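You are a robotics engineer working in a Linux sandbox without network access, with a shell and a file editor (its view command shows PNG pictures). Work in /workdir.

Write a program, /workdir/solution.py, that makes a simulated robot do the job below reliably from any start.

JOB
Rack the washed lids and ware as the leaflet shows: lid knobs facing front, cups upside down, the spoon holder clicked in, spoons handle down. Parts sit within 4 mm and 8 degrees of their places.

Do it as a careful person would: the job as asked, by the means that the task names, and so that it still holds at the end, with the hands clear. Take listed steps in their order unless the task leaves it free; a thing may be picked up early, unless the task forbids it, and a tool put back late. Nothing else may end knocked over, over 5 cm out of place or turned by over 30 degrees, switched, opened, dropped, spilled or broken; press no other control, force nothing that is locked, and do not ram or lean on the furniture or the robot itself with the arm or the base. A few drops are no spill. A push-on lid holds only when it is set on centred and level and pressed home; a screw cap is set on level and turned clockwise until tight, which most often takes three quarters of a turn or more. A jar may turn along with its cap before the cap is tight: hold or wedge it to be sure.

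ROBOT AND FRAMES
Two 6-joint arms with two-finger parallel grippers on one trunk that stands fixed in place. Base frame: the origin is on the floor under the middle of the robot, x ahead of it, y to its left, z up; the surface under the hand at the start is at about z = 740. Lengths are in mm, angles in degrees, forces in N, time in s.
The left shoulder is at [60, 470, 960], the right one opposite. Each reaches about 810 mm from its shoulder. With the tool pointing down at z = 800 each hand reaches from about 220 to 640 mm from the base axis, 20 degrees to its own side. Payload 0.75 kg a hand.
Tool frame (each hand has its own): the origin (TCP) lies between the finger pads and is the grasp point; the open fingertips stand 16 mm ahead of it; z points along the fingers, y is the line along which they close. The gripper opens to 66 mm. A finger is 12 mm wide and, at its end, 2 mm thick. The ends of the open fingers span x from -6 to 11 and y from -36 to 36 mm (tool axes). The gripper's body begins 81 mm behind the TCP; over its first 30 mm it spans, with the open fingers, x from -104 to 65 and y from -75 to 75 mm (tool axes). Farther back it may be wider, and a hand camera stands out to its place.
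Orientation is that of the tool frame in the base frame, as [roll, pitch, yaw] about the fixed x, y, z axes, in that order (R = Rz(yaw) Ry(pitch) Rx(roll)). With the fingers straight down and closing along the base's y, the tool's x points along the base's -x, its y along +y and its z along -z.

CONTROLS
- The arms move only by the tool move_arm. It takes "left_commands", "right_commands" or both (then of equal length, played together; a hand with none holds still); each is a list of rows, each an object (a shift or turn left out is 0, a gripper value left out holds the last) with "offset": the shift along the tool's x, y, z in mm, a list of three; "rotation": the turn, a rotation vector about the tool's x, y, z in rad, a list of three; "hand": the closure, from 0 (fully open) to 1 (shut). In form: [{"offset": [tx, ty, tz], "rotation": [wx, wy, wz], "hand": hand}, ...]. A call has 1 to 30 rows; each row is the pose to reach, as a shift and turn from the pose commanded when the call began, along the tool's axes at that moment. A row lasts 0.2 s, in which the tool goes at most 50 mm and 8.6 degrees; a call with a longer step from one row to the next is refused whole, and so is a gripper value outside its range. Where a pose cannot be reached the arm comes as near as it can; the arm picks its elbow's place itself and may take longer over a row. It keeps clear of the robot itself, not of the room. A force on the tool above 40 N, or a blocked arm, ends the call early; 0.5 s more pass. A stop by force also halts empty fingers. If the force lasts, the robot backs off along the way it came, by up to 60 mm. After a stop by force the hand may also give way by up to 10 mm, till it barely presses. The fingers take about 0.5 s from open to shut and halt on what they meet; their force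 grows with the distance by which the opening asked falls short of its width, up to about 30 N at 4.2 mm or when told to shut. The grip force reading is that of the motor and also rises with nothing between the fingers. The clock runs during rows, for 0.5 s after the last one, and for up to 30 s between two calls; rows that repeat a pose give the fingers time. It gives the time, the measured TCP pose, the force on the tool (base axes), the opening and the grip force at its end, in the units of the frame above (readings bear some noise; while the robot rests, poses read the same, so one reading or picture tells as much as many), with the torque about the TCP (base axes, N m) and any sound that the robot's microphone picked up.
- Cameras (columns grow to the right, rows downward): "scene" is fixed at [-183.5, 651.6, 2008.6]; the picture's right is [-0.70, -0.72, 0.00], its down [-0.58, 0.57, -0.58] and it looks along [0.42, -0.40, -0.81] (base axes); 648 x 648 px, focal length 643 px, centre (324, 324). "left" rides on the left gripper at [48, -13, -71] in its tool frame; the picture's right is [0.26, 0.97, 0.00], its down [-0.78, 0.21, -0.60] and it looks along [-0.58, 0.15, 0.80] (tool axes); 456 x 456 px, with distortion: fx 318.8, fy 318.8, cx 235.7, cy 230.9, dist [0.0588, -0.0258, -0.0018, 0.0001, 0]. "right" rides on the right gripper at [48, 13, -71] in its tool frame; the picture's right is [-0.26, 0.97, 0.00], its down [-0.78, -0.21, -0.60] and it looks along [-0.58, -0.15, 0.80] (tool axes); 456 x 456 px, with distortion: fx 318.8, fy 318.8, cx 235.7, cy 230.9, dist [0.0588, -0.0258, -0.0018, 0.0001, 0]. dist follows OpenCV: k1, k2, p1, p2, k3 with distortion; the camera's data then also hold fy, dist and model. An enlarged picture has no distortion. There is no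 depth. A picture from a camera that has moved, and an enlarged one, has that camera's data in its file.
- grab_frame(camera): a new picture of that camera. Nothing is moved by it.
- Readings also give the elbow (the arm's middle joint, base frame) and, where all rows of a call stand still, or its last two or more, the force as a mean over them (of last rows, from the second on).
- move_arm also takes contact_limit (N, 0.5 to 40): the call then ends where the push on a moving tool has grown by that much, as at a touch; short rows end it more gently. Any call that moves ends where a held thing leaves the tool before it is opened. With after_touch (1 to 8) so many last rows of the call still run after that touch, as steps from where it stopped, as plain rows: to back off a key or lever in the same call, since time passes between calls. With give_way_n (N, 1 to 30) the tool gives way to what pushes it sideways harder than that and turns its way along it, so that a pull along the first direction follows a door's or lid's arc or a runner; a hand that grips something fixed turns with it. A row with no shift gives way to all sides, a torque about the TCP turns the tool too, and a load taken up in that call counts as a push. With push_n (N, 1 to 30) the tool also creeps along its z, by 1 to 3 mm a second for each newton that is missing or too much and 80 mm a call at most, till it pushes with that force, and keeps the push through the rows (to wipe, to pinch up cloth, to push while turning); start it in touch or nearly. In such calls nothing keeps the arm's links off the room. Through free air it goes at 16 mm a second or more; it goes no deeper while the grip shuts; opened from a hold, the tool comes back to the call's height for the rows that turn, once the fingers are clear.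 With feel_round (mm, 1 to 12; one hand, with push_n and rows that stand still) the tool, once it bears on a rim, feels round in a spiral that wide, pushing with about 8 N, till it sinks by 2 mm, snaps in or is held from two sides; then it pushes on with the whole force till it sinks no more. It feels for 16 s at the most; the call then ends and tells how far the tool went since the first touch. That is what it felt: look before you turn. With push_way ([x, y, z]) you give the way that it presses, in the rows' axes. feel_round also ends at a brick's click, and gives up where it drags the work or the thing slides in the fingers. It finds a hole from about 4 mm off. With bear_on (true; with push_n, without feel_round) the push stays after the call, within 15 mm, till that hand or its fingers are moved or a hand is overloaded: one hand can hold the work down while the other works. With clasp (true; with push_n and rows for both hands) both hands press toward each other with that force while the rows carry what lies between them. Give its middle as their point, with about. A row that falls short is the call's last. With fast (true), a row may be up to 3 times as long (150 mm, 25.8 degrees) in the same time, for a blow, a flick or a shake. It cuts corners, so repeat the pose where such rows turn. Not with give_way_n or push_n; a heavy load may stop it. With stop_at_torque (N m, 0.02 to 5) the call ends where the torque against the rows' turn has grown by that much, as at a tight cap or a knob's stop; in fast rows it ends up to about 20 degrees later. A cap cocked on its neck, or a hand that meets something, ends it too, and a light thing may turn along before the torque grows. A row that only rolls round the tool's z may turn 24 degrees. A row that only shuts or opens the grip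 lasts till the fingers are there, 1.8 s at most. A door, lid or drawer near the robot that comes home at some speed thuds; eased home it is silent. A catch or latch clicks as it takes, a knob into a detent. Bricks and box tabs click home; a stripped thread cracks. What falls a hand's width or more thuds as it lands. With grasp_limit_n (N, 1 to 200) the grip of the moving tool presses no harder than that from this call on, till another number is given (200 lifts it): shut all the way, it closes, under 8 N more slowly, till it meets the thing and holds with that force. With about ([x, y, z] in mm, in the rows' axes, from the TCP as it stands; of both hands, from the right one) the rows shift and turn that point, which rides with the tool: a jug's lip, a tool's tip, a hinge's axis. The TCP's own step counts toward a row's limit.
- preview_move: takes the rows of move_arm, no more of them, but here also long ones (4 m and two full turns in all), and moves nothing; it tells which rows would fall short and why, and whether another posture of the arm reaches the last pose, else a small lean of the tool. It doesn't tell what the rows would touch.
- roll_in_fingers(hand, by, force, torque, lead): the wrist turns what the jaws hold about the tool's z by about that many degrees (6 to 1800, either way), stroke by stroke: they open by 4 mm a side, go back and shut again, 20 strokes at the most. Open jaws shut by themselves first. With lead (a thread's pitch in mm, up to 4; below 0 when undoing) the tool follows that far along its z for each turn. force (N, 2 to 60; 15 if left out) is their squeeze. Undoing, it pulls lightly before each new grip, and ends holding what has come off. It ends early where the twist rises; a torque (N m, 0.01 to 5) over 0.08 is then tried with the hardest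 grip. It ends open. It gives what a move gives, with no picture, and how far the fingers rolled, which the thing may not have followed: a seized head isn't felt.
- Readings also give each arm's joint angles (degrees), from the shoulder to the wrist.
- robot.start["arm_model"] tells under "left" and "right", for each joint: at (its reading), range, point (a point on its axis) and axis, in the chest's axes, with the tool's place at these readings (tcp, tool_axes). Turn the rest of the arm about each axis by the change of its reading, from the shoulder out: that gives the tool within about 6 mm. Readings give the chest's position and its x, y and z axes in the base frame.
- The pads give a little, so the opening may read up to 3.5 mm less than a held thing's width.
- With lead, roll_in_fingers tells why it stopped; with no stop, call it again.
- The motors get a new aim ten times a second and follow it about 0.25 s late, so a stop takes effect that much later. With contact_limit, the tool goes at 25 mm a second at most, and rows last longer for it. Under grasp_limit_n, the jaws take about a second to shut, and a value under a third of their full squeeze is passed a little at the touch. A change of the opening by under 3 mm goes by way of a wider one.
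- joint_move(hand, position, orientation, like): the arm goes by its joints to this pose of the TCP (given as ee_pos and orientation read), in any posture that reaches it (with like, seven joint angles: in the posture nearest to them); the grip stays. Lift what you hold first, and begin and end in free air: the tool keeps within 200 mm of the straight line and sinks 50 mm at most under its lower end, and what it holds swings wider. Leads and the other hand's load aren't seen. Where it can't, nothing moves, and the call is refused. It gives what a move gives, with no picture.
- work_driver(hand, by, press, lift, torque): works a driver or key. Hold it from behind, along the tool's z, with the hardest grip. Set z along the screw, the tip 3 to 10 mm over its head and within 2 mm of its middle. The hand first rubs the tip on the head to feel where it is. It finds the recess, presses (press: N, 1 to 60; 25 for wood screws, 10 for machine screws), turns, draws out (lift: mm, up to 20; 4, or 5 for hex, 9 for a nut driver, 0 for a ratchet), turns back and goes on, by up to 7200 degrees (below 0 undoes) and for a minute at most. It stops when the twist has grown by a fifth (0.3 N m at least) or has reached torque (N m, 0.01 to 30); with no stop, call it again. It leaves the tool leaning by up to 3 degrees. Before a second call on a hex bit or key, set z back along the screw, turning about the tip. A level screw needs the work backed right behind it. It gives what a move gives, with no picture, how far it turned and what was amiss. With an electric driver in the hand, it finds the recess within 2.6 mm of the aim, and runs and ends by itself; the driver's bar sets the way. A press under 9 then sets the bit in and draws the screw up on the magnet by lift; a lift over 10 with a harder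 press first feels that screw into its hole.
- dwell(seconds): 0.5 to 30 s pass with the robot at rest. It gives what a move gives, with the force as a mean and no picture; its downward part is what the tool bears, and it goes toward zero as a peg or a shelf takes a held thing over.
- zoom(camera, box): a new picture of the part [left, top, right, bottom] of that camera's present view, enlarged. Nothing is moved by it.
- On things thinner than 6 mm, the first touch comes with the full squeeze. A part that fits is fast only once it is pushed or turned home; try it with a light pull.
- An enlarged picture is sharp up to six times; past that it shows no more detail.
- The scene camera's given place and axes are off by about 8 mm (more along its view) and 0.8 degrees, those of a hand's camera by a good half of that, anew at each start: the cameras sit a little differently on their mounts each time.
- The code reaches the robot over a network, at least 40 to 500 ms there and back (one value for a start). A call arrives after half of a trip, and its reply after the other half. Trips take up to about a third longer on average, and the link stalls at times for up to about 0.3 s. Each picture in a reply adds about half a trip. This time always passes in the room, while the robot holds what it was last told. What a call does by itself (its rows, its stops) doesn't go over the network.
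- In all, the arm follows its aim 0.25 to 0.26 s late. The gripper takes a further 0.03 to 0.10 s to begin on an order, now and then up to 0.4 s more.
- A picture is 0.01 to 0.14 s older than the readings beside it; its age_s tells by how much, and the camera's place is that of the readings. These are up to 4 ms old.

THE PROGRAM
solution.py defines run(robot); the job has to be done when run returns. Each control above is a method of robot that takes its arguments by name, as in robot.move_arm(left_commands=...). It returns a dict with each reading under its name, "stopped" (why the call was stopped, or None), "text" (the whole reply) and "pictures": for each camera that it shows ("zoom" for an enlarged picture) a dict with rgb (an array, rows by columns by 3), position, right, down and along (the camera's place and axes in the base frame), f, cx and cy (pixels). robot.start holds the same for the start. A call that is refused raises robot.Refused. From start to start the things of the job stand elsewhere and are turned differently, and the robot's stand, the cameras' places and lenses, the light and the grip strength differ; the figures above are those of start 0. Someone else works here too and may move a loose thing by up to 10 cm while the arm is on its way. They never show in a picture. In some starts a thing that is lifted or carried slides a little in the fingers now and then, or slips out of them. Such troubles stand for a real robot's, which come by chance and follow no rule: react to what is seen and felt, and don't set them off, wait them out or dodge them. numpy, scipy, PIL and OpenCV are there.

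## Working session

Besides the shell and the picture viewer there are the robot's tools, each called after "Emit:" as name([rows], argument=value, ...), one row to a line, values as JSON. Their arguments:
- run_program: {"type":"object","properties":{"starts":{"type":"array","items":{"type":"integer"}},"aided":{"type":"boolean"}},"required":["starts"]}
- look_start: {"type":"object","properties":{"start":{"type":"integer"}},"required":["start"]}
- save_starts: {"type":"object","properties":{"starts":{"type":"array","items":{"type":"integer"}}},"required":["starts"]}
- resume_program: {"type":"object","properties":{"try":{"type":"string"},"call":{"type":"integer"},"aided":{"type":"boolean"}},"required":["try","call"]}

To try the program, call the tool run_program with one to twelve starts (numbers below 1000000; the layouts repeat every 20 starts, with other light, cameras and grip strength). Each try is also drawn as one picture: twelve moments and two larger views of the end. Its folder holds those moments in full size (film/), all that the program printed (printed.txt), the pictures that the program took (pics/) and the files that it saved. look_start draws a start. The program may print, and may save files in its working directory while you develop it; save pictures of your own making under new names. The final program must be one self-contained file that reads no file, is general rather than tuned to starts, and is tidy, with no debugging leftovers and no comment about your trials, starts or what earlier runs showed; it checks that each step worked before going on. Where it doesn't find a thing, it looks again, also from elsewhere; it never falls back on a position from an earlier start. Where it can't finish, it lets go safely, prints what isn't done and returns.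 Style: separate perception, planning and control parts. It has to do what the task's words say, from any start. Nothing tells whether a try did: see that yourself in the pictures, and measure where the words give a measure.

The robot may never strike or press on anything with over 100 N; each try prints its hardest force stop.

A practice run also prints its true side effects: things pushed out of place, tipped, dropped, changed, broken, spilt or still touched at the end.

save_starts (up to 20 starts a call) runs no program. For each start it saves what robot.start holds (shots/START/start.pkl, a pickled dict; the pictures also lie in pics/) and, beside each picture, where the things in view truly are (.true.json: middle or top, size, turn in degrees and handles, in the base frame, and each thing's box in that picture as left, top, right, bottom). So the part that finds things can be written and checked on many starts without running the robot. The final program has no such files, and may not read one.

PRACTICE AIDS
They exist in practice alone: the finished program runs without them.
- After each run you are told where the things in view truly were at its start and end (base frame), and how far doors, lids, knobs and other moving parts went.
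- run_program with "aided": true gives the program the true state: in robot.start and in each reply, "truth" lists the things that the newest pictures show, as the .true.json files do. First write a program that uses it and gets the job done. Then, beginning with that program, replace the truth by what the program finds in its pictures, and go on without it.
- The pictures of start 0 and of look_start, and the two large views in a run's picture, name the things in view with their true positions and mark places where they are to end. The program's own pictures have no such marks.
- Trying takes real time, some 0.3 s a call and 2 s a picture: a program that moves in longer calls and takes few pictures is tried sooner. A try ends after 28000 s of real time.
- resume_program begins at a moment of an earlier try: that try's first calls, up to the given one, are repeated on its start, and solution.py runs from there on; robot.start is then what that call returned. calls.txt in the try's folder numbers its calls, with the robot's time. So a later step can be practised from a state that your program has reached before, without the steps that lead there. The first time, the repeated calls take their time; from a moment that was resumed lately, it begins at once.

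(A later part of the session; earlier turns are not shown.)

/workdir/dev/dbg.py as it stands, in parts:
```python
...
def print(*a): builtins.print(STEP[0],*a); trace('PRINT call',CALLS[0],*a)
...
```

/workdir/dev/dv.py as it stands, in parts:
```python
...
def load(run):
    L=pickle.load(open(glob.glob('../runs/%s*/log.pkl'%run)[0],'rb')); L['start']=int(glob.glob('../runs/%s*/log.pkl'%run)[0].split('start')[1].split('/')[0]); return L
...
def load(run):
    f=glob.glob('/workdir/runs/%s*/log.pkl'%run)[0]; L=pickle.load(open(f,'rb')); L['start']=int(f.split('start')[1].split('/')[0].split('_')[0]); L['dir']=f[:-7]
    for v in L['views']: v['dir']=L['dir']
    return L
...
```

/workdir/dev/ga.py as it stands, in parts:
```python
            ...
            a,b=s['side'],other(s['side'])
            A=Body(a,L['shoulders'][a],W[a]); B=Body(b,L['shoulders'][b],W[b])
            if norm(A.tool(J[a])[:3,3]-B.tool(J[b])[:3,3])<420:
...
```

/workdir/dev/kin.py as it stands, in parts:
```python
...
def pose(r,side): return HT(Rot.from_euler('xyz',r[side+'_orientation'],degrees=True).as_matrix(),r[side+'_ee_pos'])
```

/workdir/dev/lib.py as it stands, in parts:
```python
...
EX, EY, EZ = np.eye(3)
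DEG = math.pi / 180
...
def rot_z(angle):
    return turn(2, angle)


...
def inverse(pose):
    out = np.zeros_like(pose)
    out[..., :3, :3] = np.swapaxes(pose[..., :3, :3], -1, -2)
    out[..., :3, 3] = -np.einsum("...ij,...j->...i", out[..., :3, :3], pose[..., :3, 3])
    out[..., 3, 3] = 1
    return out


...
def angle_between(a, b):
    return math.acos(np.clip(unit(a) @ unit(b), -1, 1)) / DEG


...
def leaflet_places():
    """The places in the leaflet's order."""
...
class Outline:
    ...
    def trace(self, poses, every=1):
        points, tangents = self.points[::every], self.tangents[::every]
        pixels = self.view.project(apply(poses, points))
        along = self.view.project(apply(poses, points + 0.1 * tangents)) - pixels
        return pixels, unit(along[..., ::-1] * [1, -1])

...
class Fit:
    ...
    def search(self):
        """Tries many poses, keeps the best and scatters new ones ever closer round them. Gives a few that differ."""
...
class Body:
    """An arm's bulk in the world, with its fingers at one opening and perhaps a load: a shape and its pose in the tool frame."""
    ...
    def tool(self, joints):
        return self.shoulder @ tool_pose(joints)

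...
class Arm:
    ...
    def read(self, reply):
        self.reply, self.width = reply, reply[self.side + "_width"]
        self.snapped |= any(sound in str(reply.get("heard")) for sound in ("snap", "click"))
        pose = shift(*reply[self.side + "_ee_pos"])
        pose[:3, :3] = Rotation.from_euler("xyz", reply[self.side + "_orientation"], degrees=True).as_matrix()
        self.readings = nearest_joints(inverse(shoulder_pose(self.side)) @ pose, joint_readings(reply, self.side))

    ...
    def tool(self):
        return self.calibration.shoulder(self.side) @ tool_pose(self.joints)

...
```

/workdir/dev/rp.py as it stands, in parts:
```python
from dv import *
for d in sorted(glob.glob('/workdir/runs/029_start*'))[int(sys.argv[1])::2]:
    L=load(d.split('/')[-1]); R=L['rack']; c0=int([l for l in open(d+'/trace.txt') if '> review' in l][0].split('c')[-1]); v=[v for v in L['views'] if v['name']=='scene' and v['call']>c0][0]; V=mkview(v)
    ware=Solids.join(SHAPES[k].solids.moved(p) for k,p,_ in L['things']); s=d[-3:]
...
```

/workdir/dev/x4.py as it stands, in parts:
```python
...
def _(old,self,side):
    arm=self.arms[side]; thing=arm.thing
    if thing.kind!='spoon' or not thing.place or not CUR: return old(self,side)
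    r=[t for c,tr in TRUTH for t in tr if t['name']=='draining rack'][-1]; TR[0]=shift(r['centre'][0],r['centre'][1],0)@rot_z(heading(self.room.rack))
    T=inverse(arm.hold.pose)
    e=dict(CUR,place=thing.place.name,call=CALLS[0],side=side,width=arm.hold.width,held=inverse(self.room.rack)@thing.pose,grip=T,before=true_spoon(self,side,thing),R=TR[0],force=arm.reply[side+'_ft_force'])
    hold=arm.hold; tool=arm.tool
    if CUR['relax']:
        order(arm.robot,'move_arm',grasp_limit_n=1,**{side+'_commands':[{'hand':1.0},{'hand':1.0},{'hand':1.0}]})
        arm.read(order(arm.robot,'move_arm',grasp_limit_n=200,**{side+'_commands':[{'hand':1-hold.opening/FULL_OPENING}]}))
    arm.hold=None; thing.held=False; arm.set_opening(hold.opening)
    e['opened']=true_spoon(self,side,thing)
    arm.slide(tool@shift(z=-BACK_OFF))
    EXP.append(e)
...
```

View /tmp/b.png

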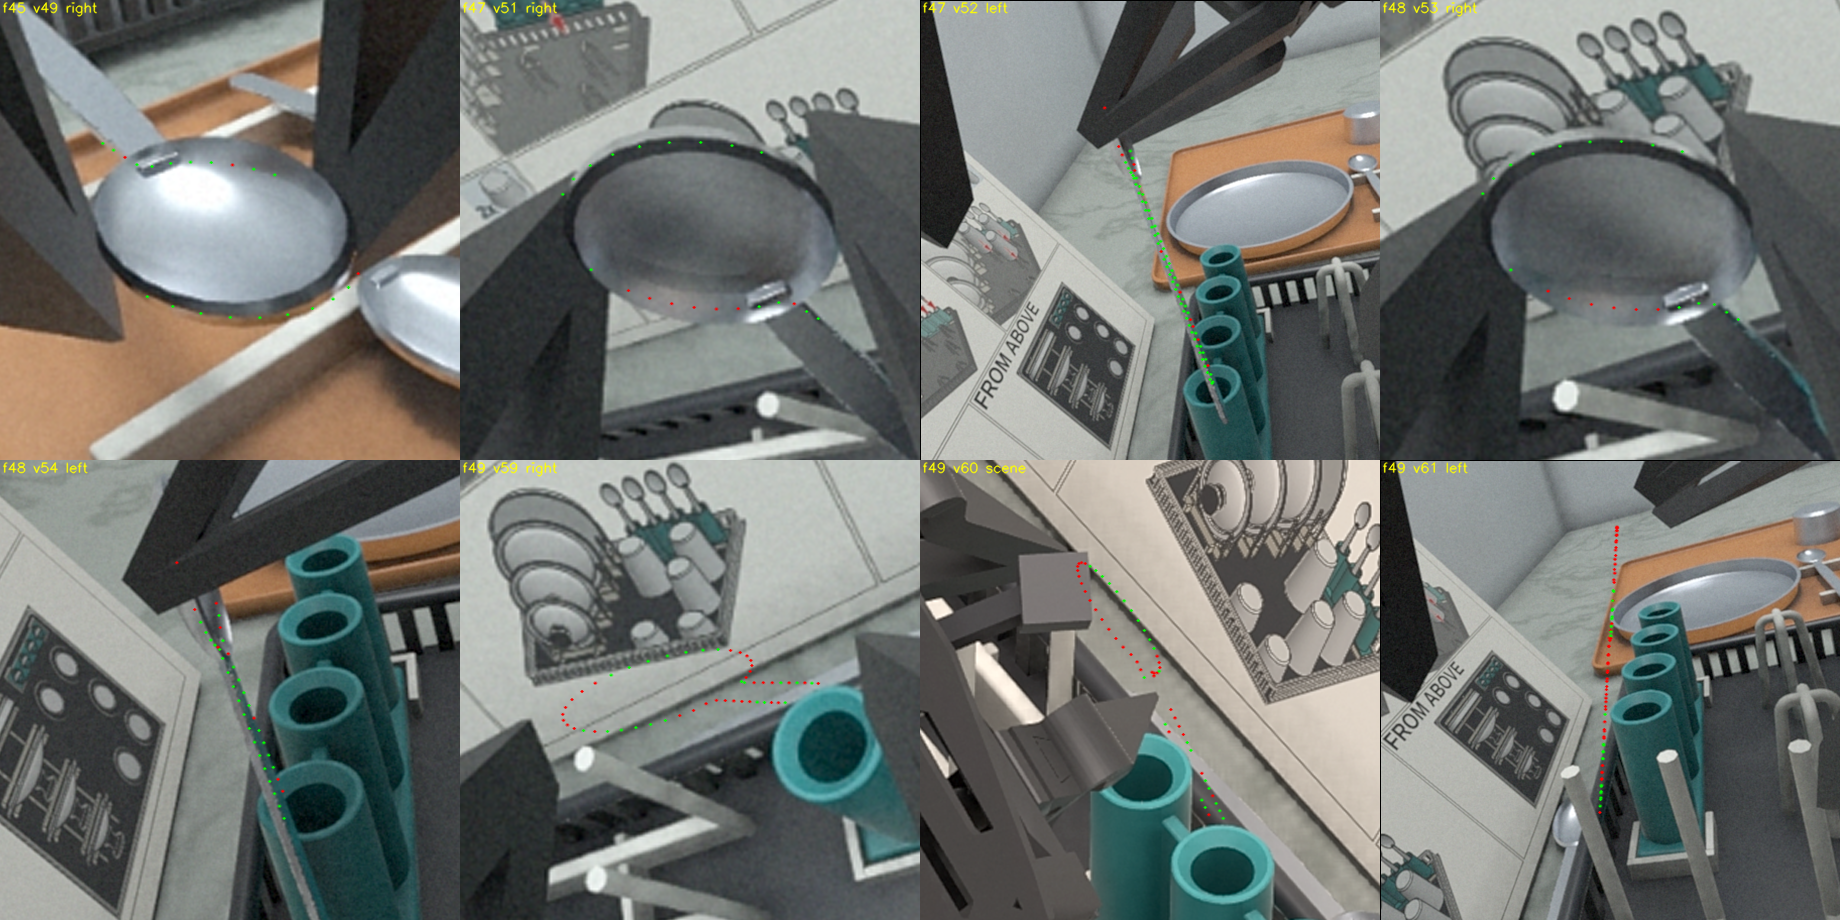

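View /tmp/a.png

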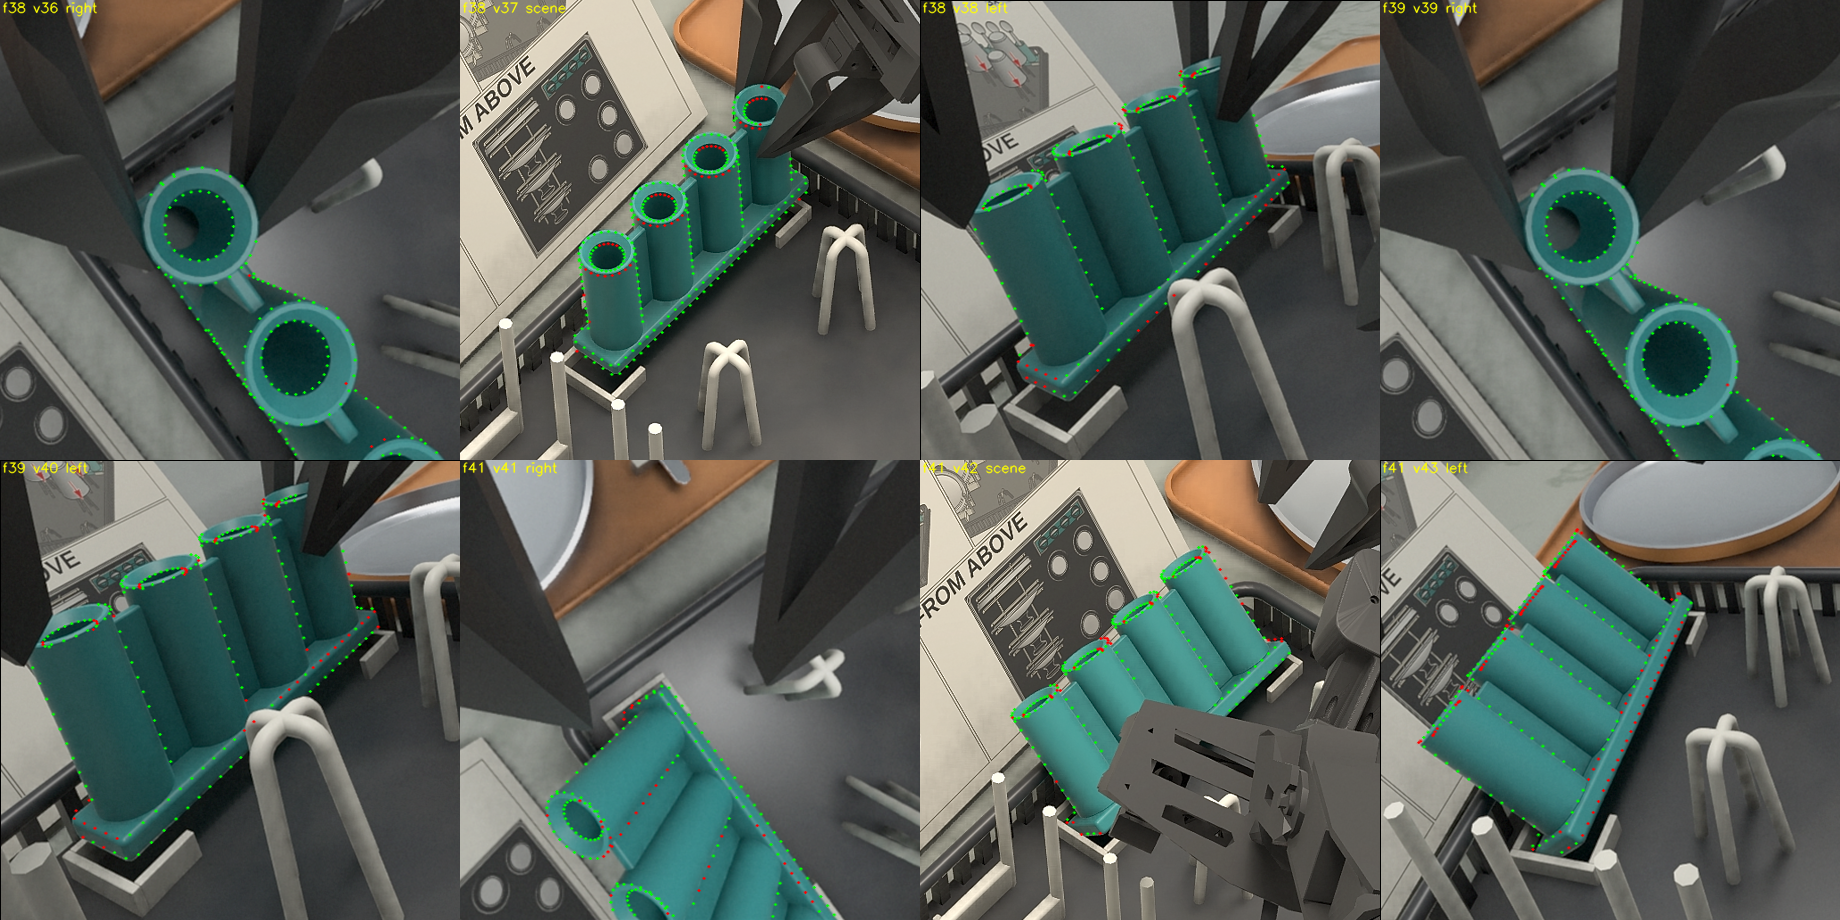

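```bash
cd /workdir/dev; cat > hd.py <<'E'
from dv import *
import re
for d in sorted(glob.glob('/workdir/runs/029_start*')+glob.glob('/workdir/runs/03[01]_start*')):
    L=load(d.split('/')[-1]); M={m[0]:m[3] for m in L['moves']}; txt=open(d+'/trace.txt').read(); txt=txt[txt.index('STEP 4'):]; txt=txt[:txt.index('STEP 5')]
    c1=int(re.search(r'let_go \w+ c(\d+)',txt).group(1)); side=re.search(r'let_go (\w+)',txt).group(1); txt1=txt[:txt.index('let_go')]
    downs=[l for l in txt1.split('\n') if l.startswith('  down')]
    S=[s for s in L['servo'] if s['side']==side and s['call']<=c1 and s['held'] and s['held'][0]=='holder'][-4:]
    B=Body(side,L['shoulders'][side],20); out=''
    for s in S:
        P=inverse(L['rack']@leaflet_places()[4].pose@rot_z(-90))@B.tool(s['j1'])@s['held'][1]; 
        out+=' (%.1f %.1f %.1f t%.1f w%.1f f%.0f)'%(*P[:3,3],P[0,2]/DEG,s['width'],M[s['call']][side+'_ft_force'][2])
    f=[f for f in L['fits'] if f['kind']=='holder' and f['call']>c1][0]; P=inverse(L['rack']@leaflet_places()[4].pose@rot_z(-90))@f['pose']
    print(d[-3:],len(downs),out,'-> %.1f %.1f %.1f t%.0f'%(*P[:3,3],angle_between(P[:3,2],EZ)),'snap' if 'snap' in txt1 else '')
E
python3 hd.py
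```

```text
100 3  (-1.0 -0.1 10.5 t-0.1 w22.4 f2) (-0.3 0.4 11.4 t-0.0 w22.4 f1) (0.4 0.1 8.8 t0.0 w22.4 f5) (0.5 0.3 7.2 t-0.1 w22.4 f7) -> 0.8 0.2 6.8 t0 
101 2  (-0.4 -0.6 11.5 t0.3 w22.4 f1) (0.2 -0.1 11.1 t0.0 w22.4 f-6) (0.2 -0.3 8.4 t-0.2 w22.4 f4) (0.4 -0.3 6.6 t-0.1 w22.4 f6) -> 0.7 0.3 7.0 t1 
102 3  (-0.3 0.9 10.9 t-0.0 w22.2 f1) (0.3 0.1 10.5 t-0.1 w22.2 f2) (-0.1 -0.5 5.4 t-0.1 w22.2 f1) (0.2 -0.5 5.1 t-0.1 w22.2 f4) -> 0.6 0.4 5.2 t1 
103 3  (1.8 0.8 10.0 t-0.5 w22.4 f-1) (-0.8 0.4 11.0 t0.0 w22.4 f-8) (-0.9 -0.4 8.3 t0.0 w22.4 f6) (0.4 -0.3 6.7 t-0.0 w22.4 f7) -> 0.4 0.6 6.6 t1 
104 2  (-0.5 0.8 12.0 t0.0 w22.4 f-0) (-0.1 0.3 11.5 t0.1 w22.4 f0) (0.1 -1.7 3.6 t0.2 w22.4 f4) (0.1 -1.6 3.6 t0.2 w22.4 f6) -> 1.1 -0.5 4.6 t1 
105 2  (0.5 0.5 11.7 t-0.0 w22.4 f2) (-0.4 0.2 10.2 t0.1 w22.4 f-7) (-0.1 0.2 7.8 t-0.1 w22.4 f6) (0.9 0.2 6.8 t-0.1 w22.4 f7) -> 0.8 0.3 6.7 t0 
106 4  (-2.2 -0.0 10.5 t0.0 w23.8 f0) (-1.3 0.2 12.2 t-0.1 w23.8 f-0) (-0.4 0.4 9.3 t-0.2 w23.8 f5) (0.3 0.3 7.4 t-0.3 w23.8 f7) -> -9.0 0.0 4.9 t13 
107 2  (-1.0 0.0 9.9 t-0.1 w22.3 f3) (0.4 0.2 11.0 t-0.1 w22.3 f3) (-0.4 1.0 8.6 t0.2 w22.3 f5) (0.1 0.9 7.1 t-0.2 w22.3 f7) -> 0.6 0.3 7.1 t0 
108 2  (0.6 1.3 12.4 t-0.2 w22.5 f4) (-0.4 0.0 9.5 t0.2 w22.5 f-8) (0.3 0.1 8.0 t-0.1 w22.5 f6) (0.3 0.1 7.0 t-0.1 w22.5 f7) -> 0.4 0.4 7.1 t0 
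109 2  (1.7 0.6 15.2 t-0.4 w22.3 f-7) (-0.6 0.3 11.3 t0.2 w22.3 f1) (-0.2 -1.0 3.5 t0.2 w22.3 f4) (-0.2 -1.4 3.2 t0.1 w22.3 f3) -> 0.5 -0.2 4.7 t1 
110 3  (1.3 0.4 13.2 t0.0 w22.1 f1) (0.2 0.3 11.3 t0.0 w22.1 f-6) (0.4 -0.3 7.9 t0.1 w22.1 f3) (0.6 -0.3 6.8 t0.2 w22.1 f7) -> 0.9 0.4 6.8 t1 
111 4  (0.5 -0.5 11.1 t0.1 w22.3 f-6) (-1.3 0.3 10.7 t0.3 w22.3 f-6) (-0.6 0.3 10.9 t-0.0 w22.3 f-3) (0.6 -0.1 7.0 t-0.6 w22.3 f8) -> 0.9 0.1 6.9 t1 
123 2  (0.8 -0.8 6.6 t-0.2 w22.4 f5) (0.6 -0.9 6.2 t-0.0 w22.4 f4) (0.3 -1.0 5.8 t0.0 w22.4 f5) (0.3 -1.0 5.7 t0.0 w22.4 f5) -> -1.0 0.5 6.9 t16 
124 2  (1.5 -1.6 1.4 t-0.1 w22.3 f-2) (1.8 -1.4 1.1 t-0.4 w22.3 f10) (1.5 -1.4 1.4 t-0.3 w22.3 f6) (1.5 -1.4 1.4 t-0.3 w22.3 f8) -> 2.5 1.5 6.4 t9 
126 2  (1.0 -1.7 1.8 t-0.1 w23.9 f1) (0.8 -1.7 1.7 t0.0 w23.9 f1) (0.8 -1.8 1.6 t0.1 w23.9 f2) (0.8 -1.7 1.9 t0.1 w23.9 f-5) -> 1.3 0.4 4.3 t3 
128 4  (0.0 -0.7 7.3 t-0.1 w22.3 f3) (0.0 -0.7 7.3 t-0.1 w22.3 f3) (0.0 -0.7 7.2 t-0.1 w22.3 f4) (0.0 -0.7 7.2 t-0.1 w22.3 f3) -> 0.9 0.5 8.1 t2 
131 2  (0.8 -0.7 6.1 t-0.1 w22.4 f4) (0.6 -0.7 5.9 t0.1 w22.4 f5) (0.6 -0.7 5.8 t0.1 w22.1 f6) (0.7 -0.7 5.8 t0.1 w22.1 f6) -> 0.6 0.4 6.3 t1 
132 3  (0.9 -1.9 0.9 t0.0 w22.2 f4) (0.9 -1.9 0.9 t0.1 w22.2 f10) (1.0 -1.9 0.8 t0.0 w22.2 f1) (1.0 -1.9 0.9 t0.0 w22.2 f2) -> 0.8 0.3 3.7 t5 
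133 2  (-0.1 -1.7 2.8 t0.1 w23.8 f7) (0.1 -1.4 2.8 t0.2 w23.8 f6) (0.2 -1.3 2.8 t0.2 w23.8 f7) (0.2 -1.3 2.8 t0.2 w23.8 f6) -> -0.1 -0.3 3.6 t2 
134 2  (-0.2 0.7 11.9 t-0.0 w24.1 f0) (-0.2 0.5 8.9 t-0.0 w24.1 f5) (-0.0 0.3 7.0 t0.1 w24.1 f7) (0.1 0.3 6.8 t0.1 w24.1 f7) -> 0.3 -0.0 6.6 t14 
135 2  (-0.4 0.4 8.7 t0.1 w23.9 f-7) (-0.7 0.2 8.6 t-0.2 w23.9 f-4) (0.2 0.2 7.0 t-0.3 w23.9 f4) (0.4 0.2 6.8 t-0.2 w23.9 f6) -> 0.9 0.1 6.5 t1 
136 2  (-2.5 0.2 8.6 t-0.0 w24.0 f4) (-1.2 0.2 6.9 t0.6 w24.0 f4) (-0.9 -0.1 6.4 t0.3 w24.0 f-5) (-0.8 0.1 6.5 t-0.0 w24.0 f-4) -> -0.1 0.0 6.9 t1 
138 2  (0.9 -0.3 5.9 t-0.2 w24.0 f7) (1.0 0.1 4.4 t-0.3 w24.0 f7) (0.8 0.2 4.4 t-0.2 w24.0 f4) (-0.4 -0.1 4.7 t0.1 w24.0 f2) -> -0.0 -0.2 4.8 t1 
139 3  (1.3 -1.0 3.9 t0.0 w24.0 f4) (0.5 -1.3 3.5 t-0.2 w24.0 f-3) (1.5 -1.0 4.1 t0.1 w24.0 f4) (0.9 -1.5 3.7 t-0.2 w24.0 f-3) -> -0.3 -0.6 3.9 t1 
142 2  (1.6 -0.8 9.8 t-0.3 w22.4 f2) (4.2 0.2 8.8 t-0.6 w22.4 f5) (3.4 0.0 9.3 t-0.7 w22.4 f-5) (-0.1 0.1 7.6 t0.2 w22.4 f4) -> -1.5 -1.1 8.5 t4 
145 2  (0.7 -0.9 1.5 t-0.1 w22.4 f2) (0.1 -1.5 1.4 t0.1 w22.4 f-7) (-0.0 -1.6 1.4 t0.1 w22.4 f2) (-0.0 -1.6 1.5 t0.1 w22.4 f2) -> 0.6 -0.1 3.7 t2 
149 2  (0.7 -0.1 4.0 t0.0 w22.0 f6) (0.9 -0.1 4.1 t-0.3 w22.0 f-4) (0.4 -0.7 4.0 t0.0 w22.0 f3) (0.6 -0.5 3.9 t0.1 w22.0 f5) -> 0.6 -0.1 5.2 t1 
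157 4  (0.3 0.1 6.5 t-0.1 w22.4 f3) (0.2 0.0 6.4 t-0.1 w22.4 f5) (0.1 0.0 6.3 t-0.1 w22.4 f5) (-0.2 -0.2 6.0 t-0.1 w22.4 f5) -> 0.3 0.2 5.9 t1 
```

```bash
cd /workdir/dev; ls; wc -l src/*.py
```

```text
C0.pkl
C15.pkl
C2.pkl
b1.py
base0.py
base1.py
build.sh
cal.pkl
d1.py
d2.py
dbg.py
dbg_old.py
dv.py
e1.py
e2.py
ev.py
ev2.py
ev3.py
f1.py
f2.py
f3.py
fh.py
fh2.py
fh3.py
fh4.py
fl.py
g1.py
g2.py
g3.py
ga.py
hd.py
k1.pkl
k1.py
k2.py
kin.py
lib.py
logm.py
m1.py
m2.py
mk.py
mont.py
p1.py
p2.py
p3.py
p4.py
p5.py
p6.py
p7.py
p8.py
p9.py
prof.py
rk0.py
rk1.pkl
rk1.py
rk2.pkl
rk2.py
rk3.pkl
rk3.py
rp.py
s1.py
sf.py
side.py
sim.py
sim2.py
sim3.py
sp1.py
src
src_old5
src_old6
src_old7
src_old8
st1.py
t1.py
t5.py
v1.py
v2.py
v3.py
vlib.py
x1.py
x2.py
x3.py
x4.py
xa.py
xb.py
xc.py
xr.py
xt.py
   214 src/10_geometry.py
   125 src/20_robot.py
   247 src/30_things.py
   326 src/40_perception.py
   180 src/45_finding.py
   278 src/50_planning.py
   138 src/55_grips.py
   228 src/60_control.py
   580 src/70_job.py
  2316 total
```

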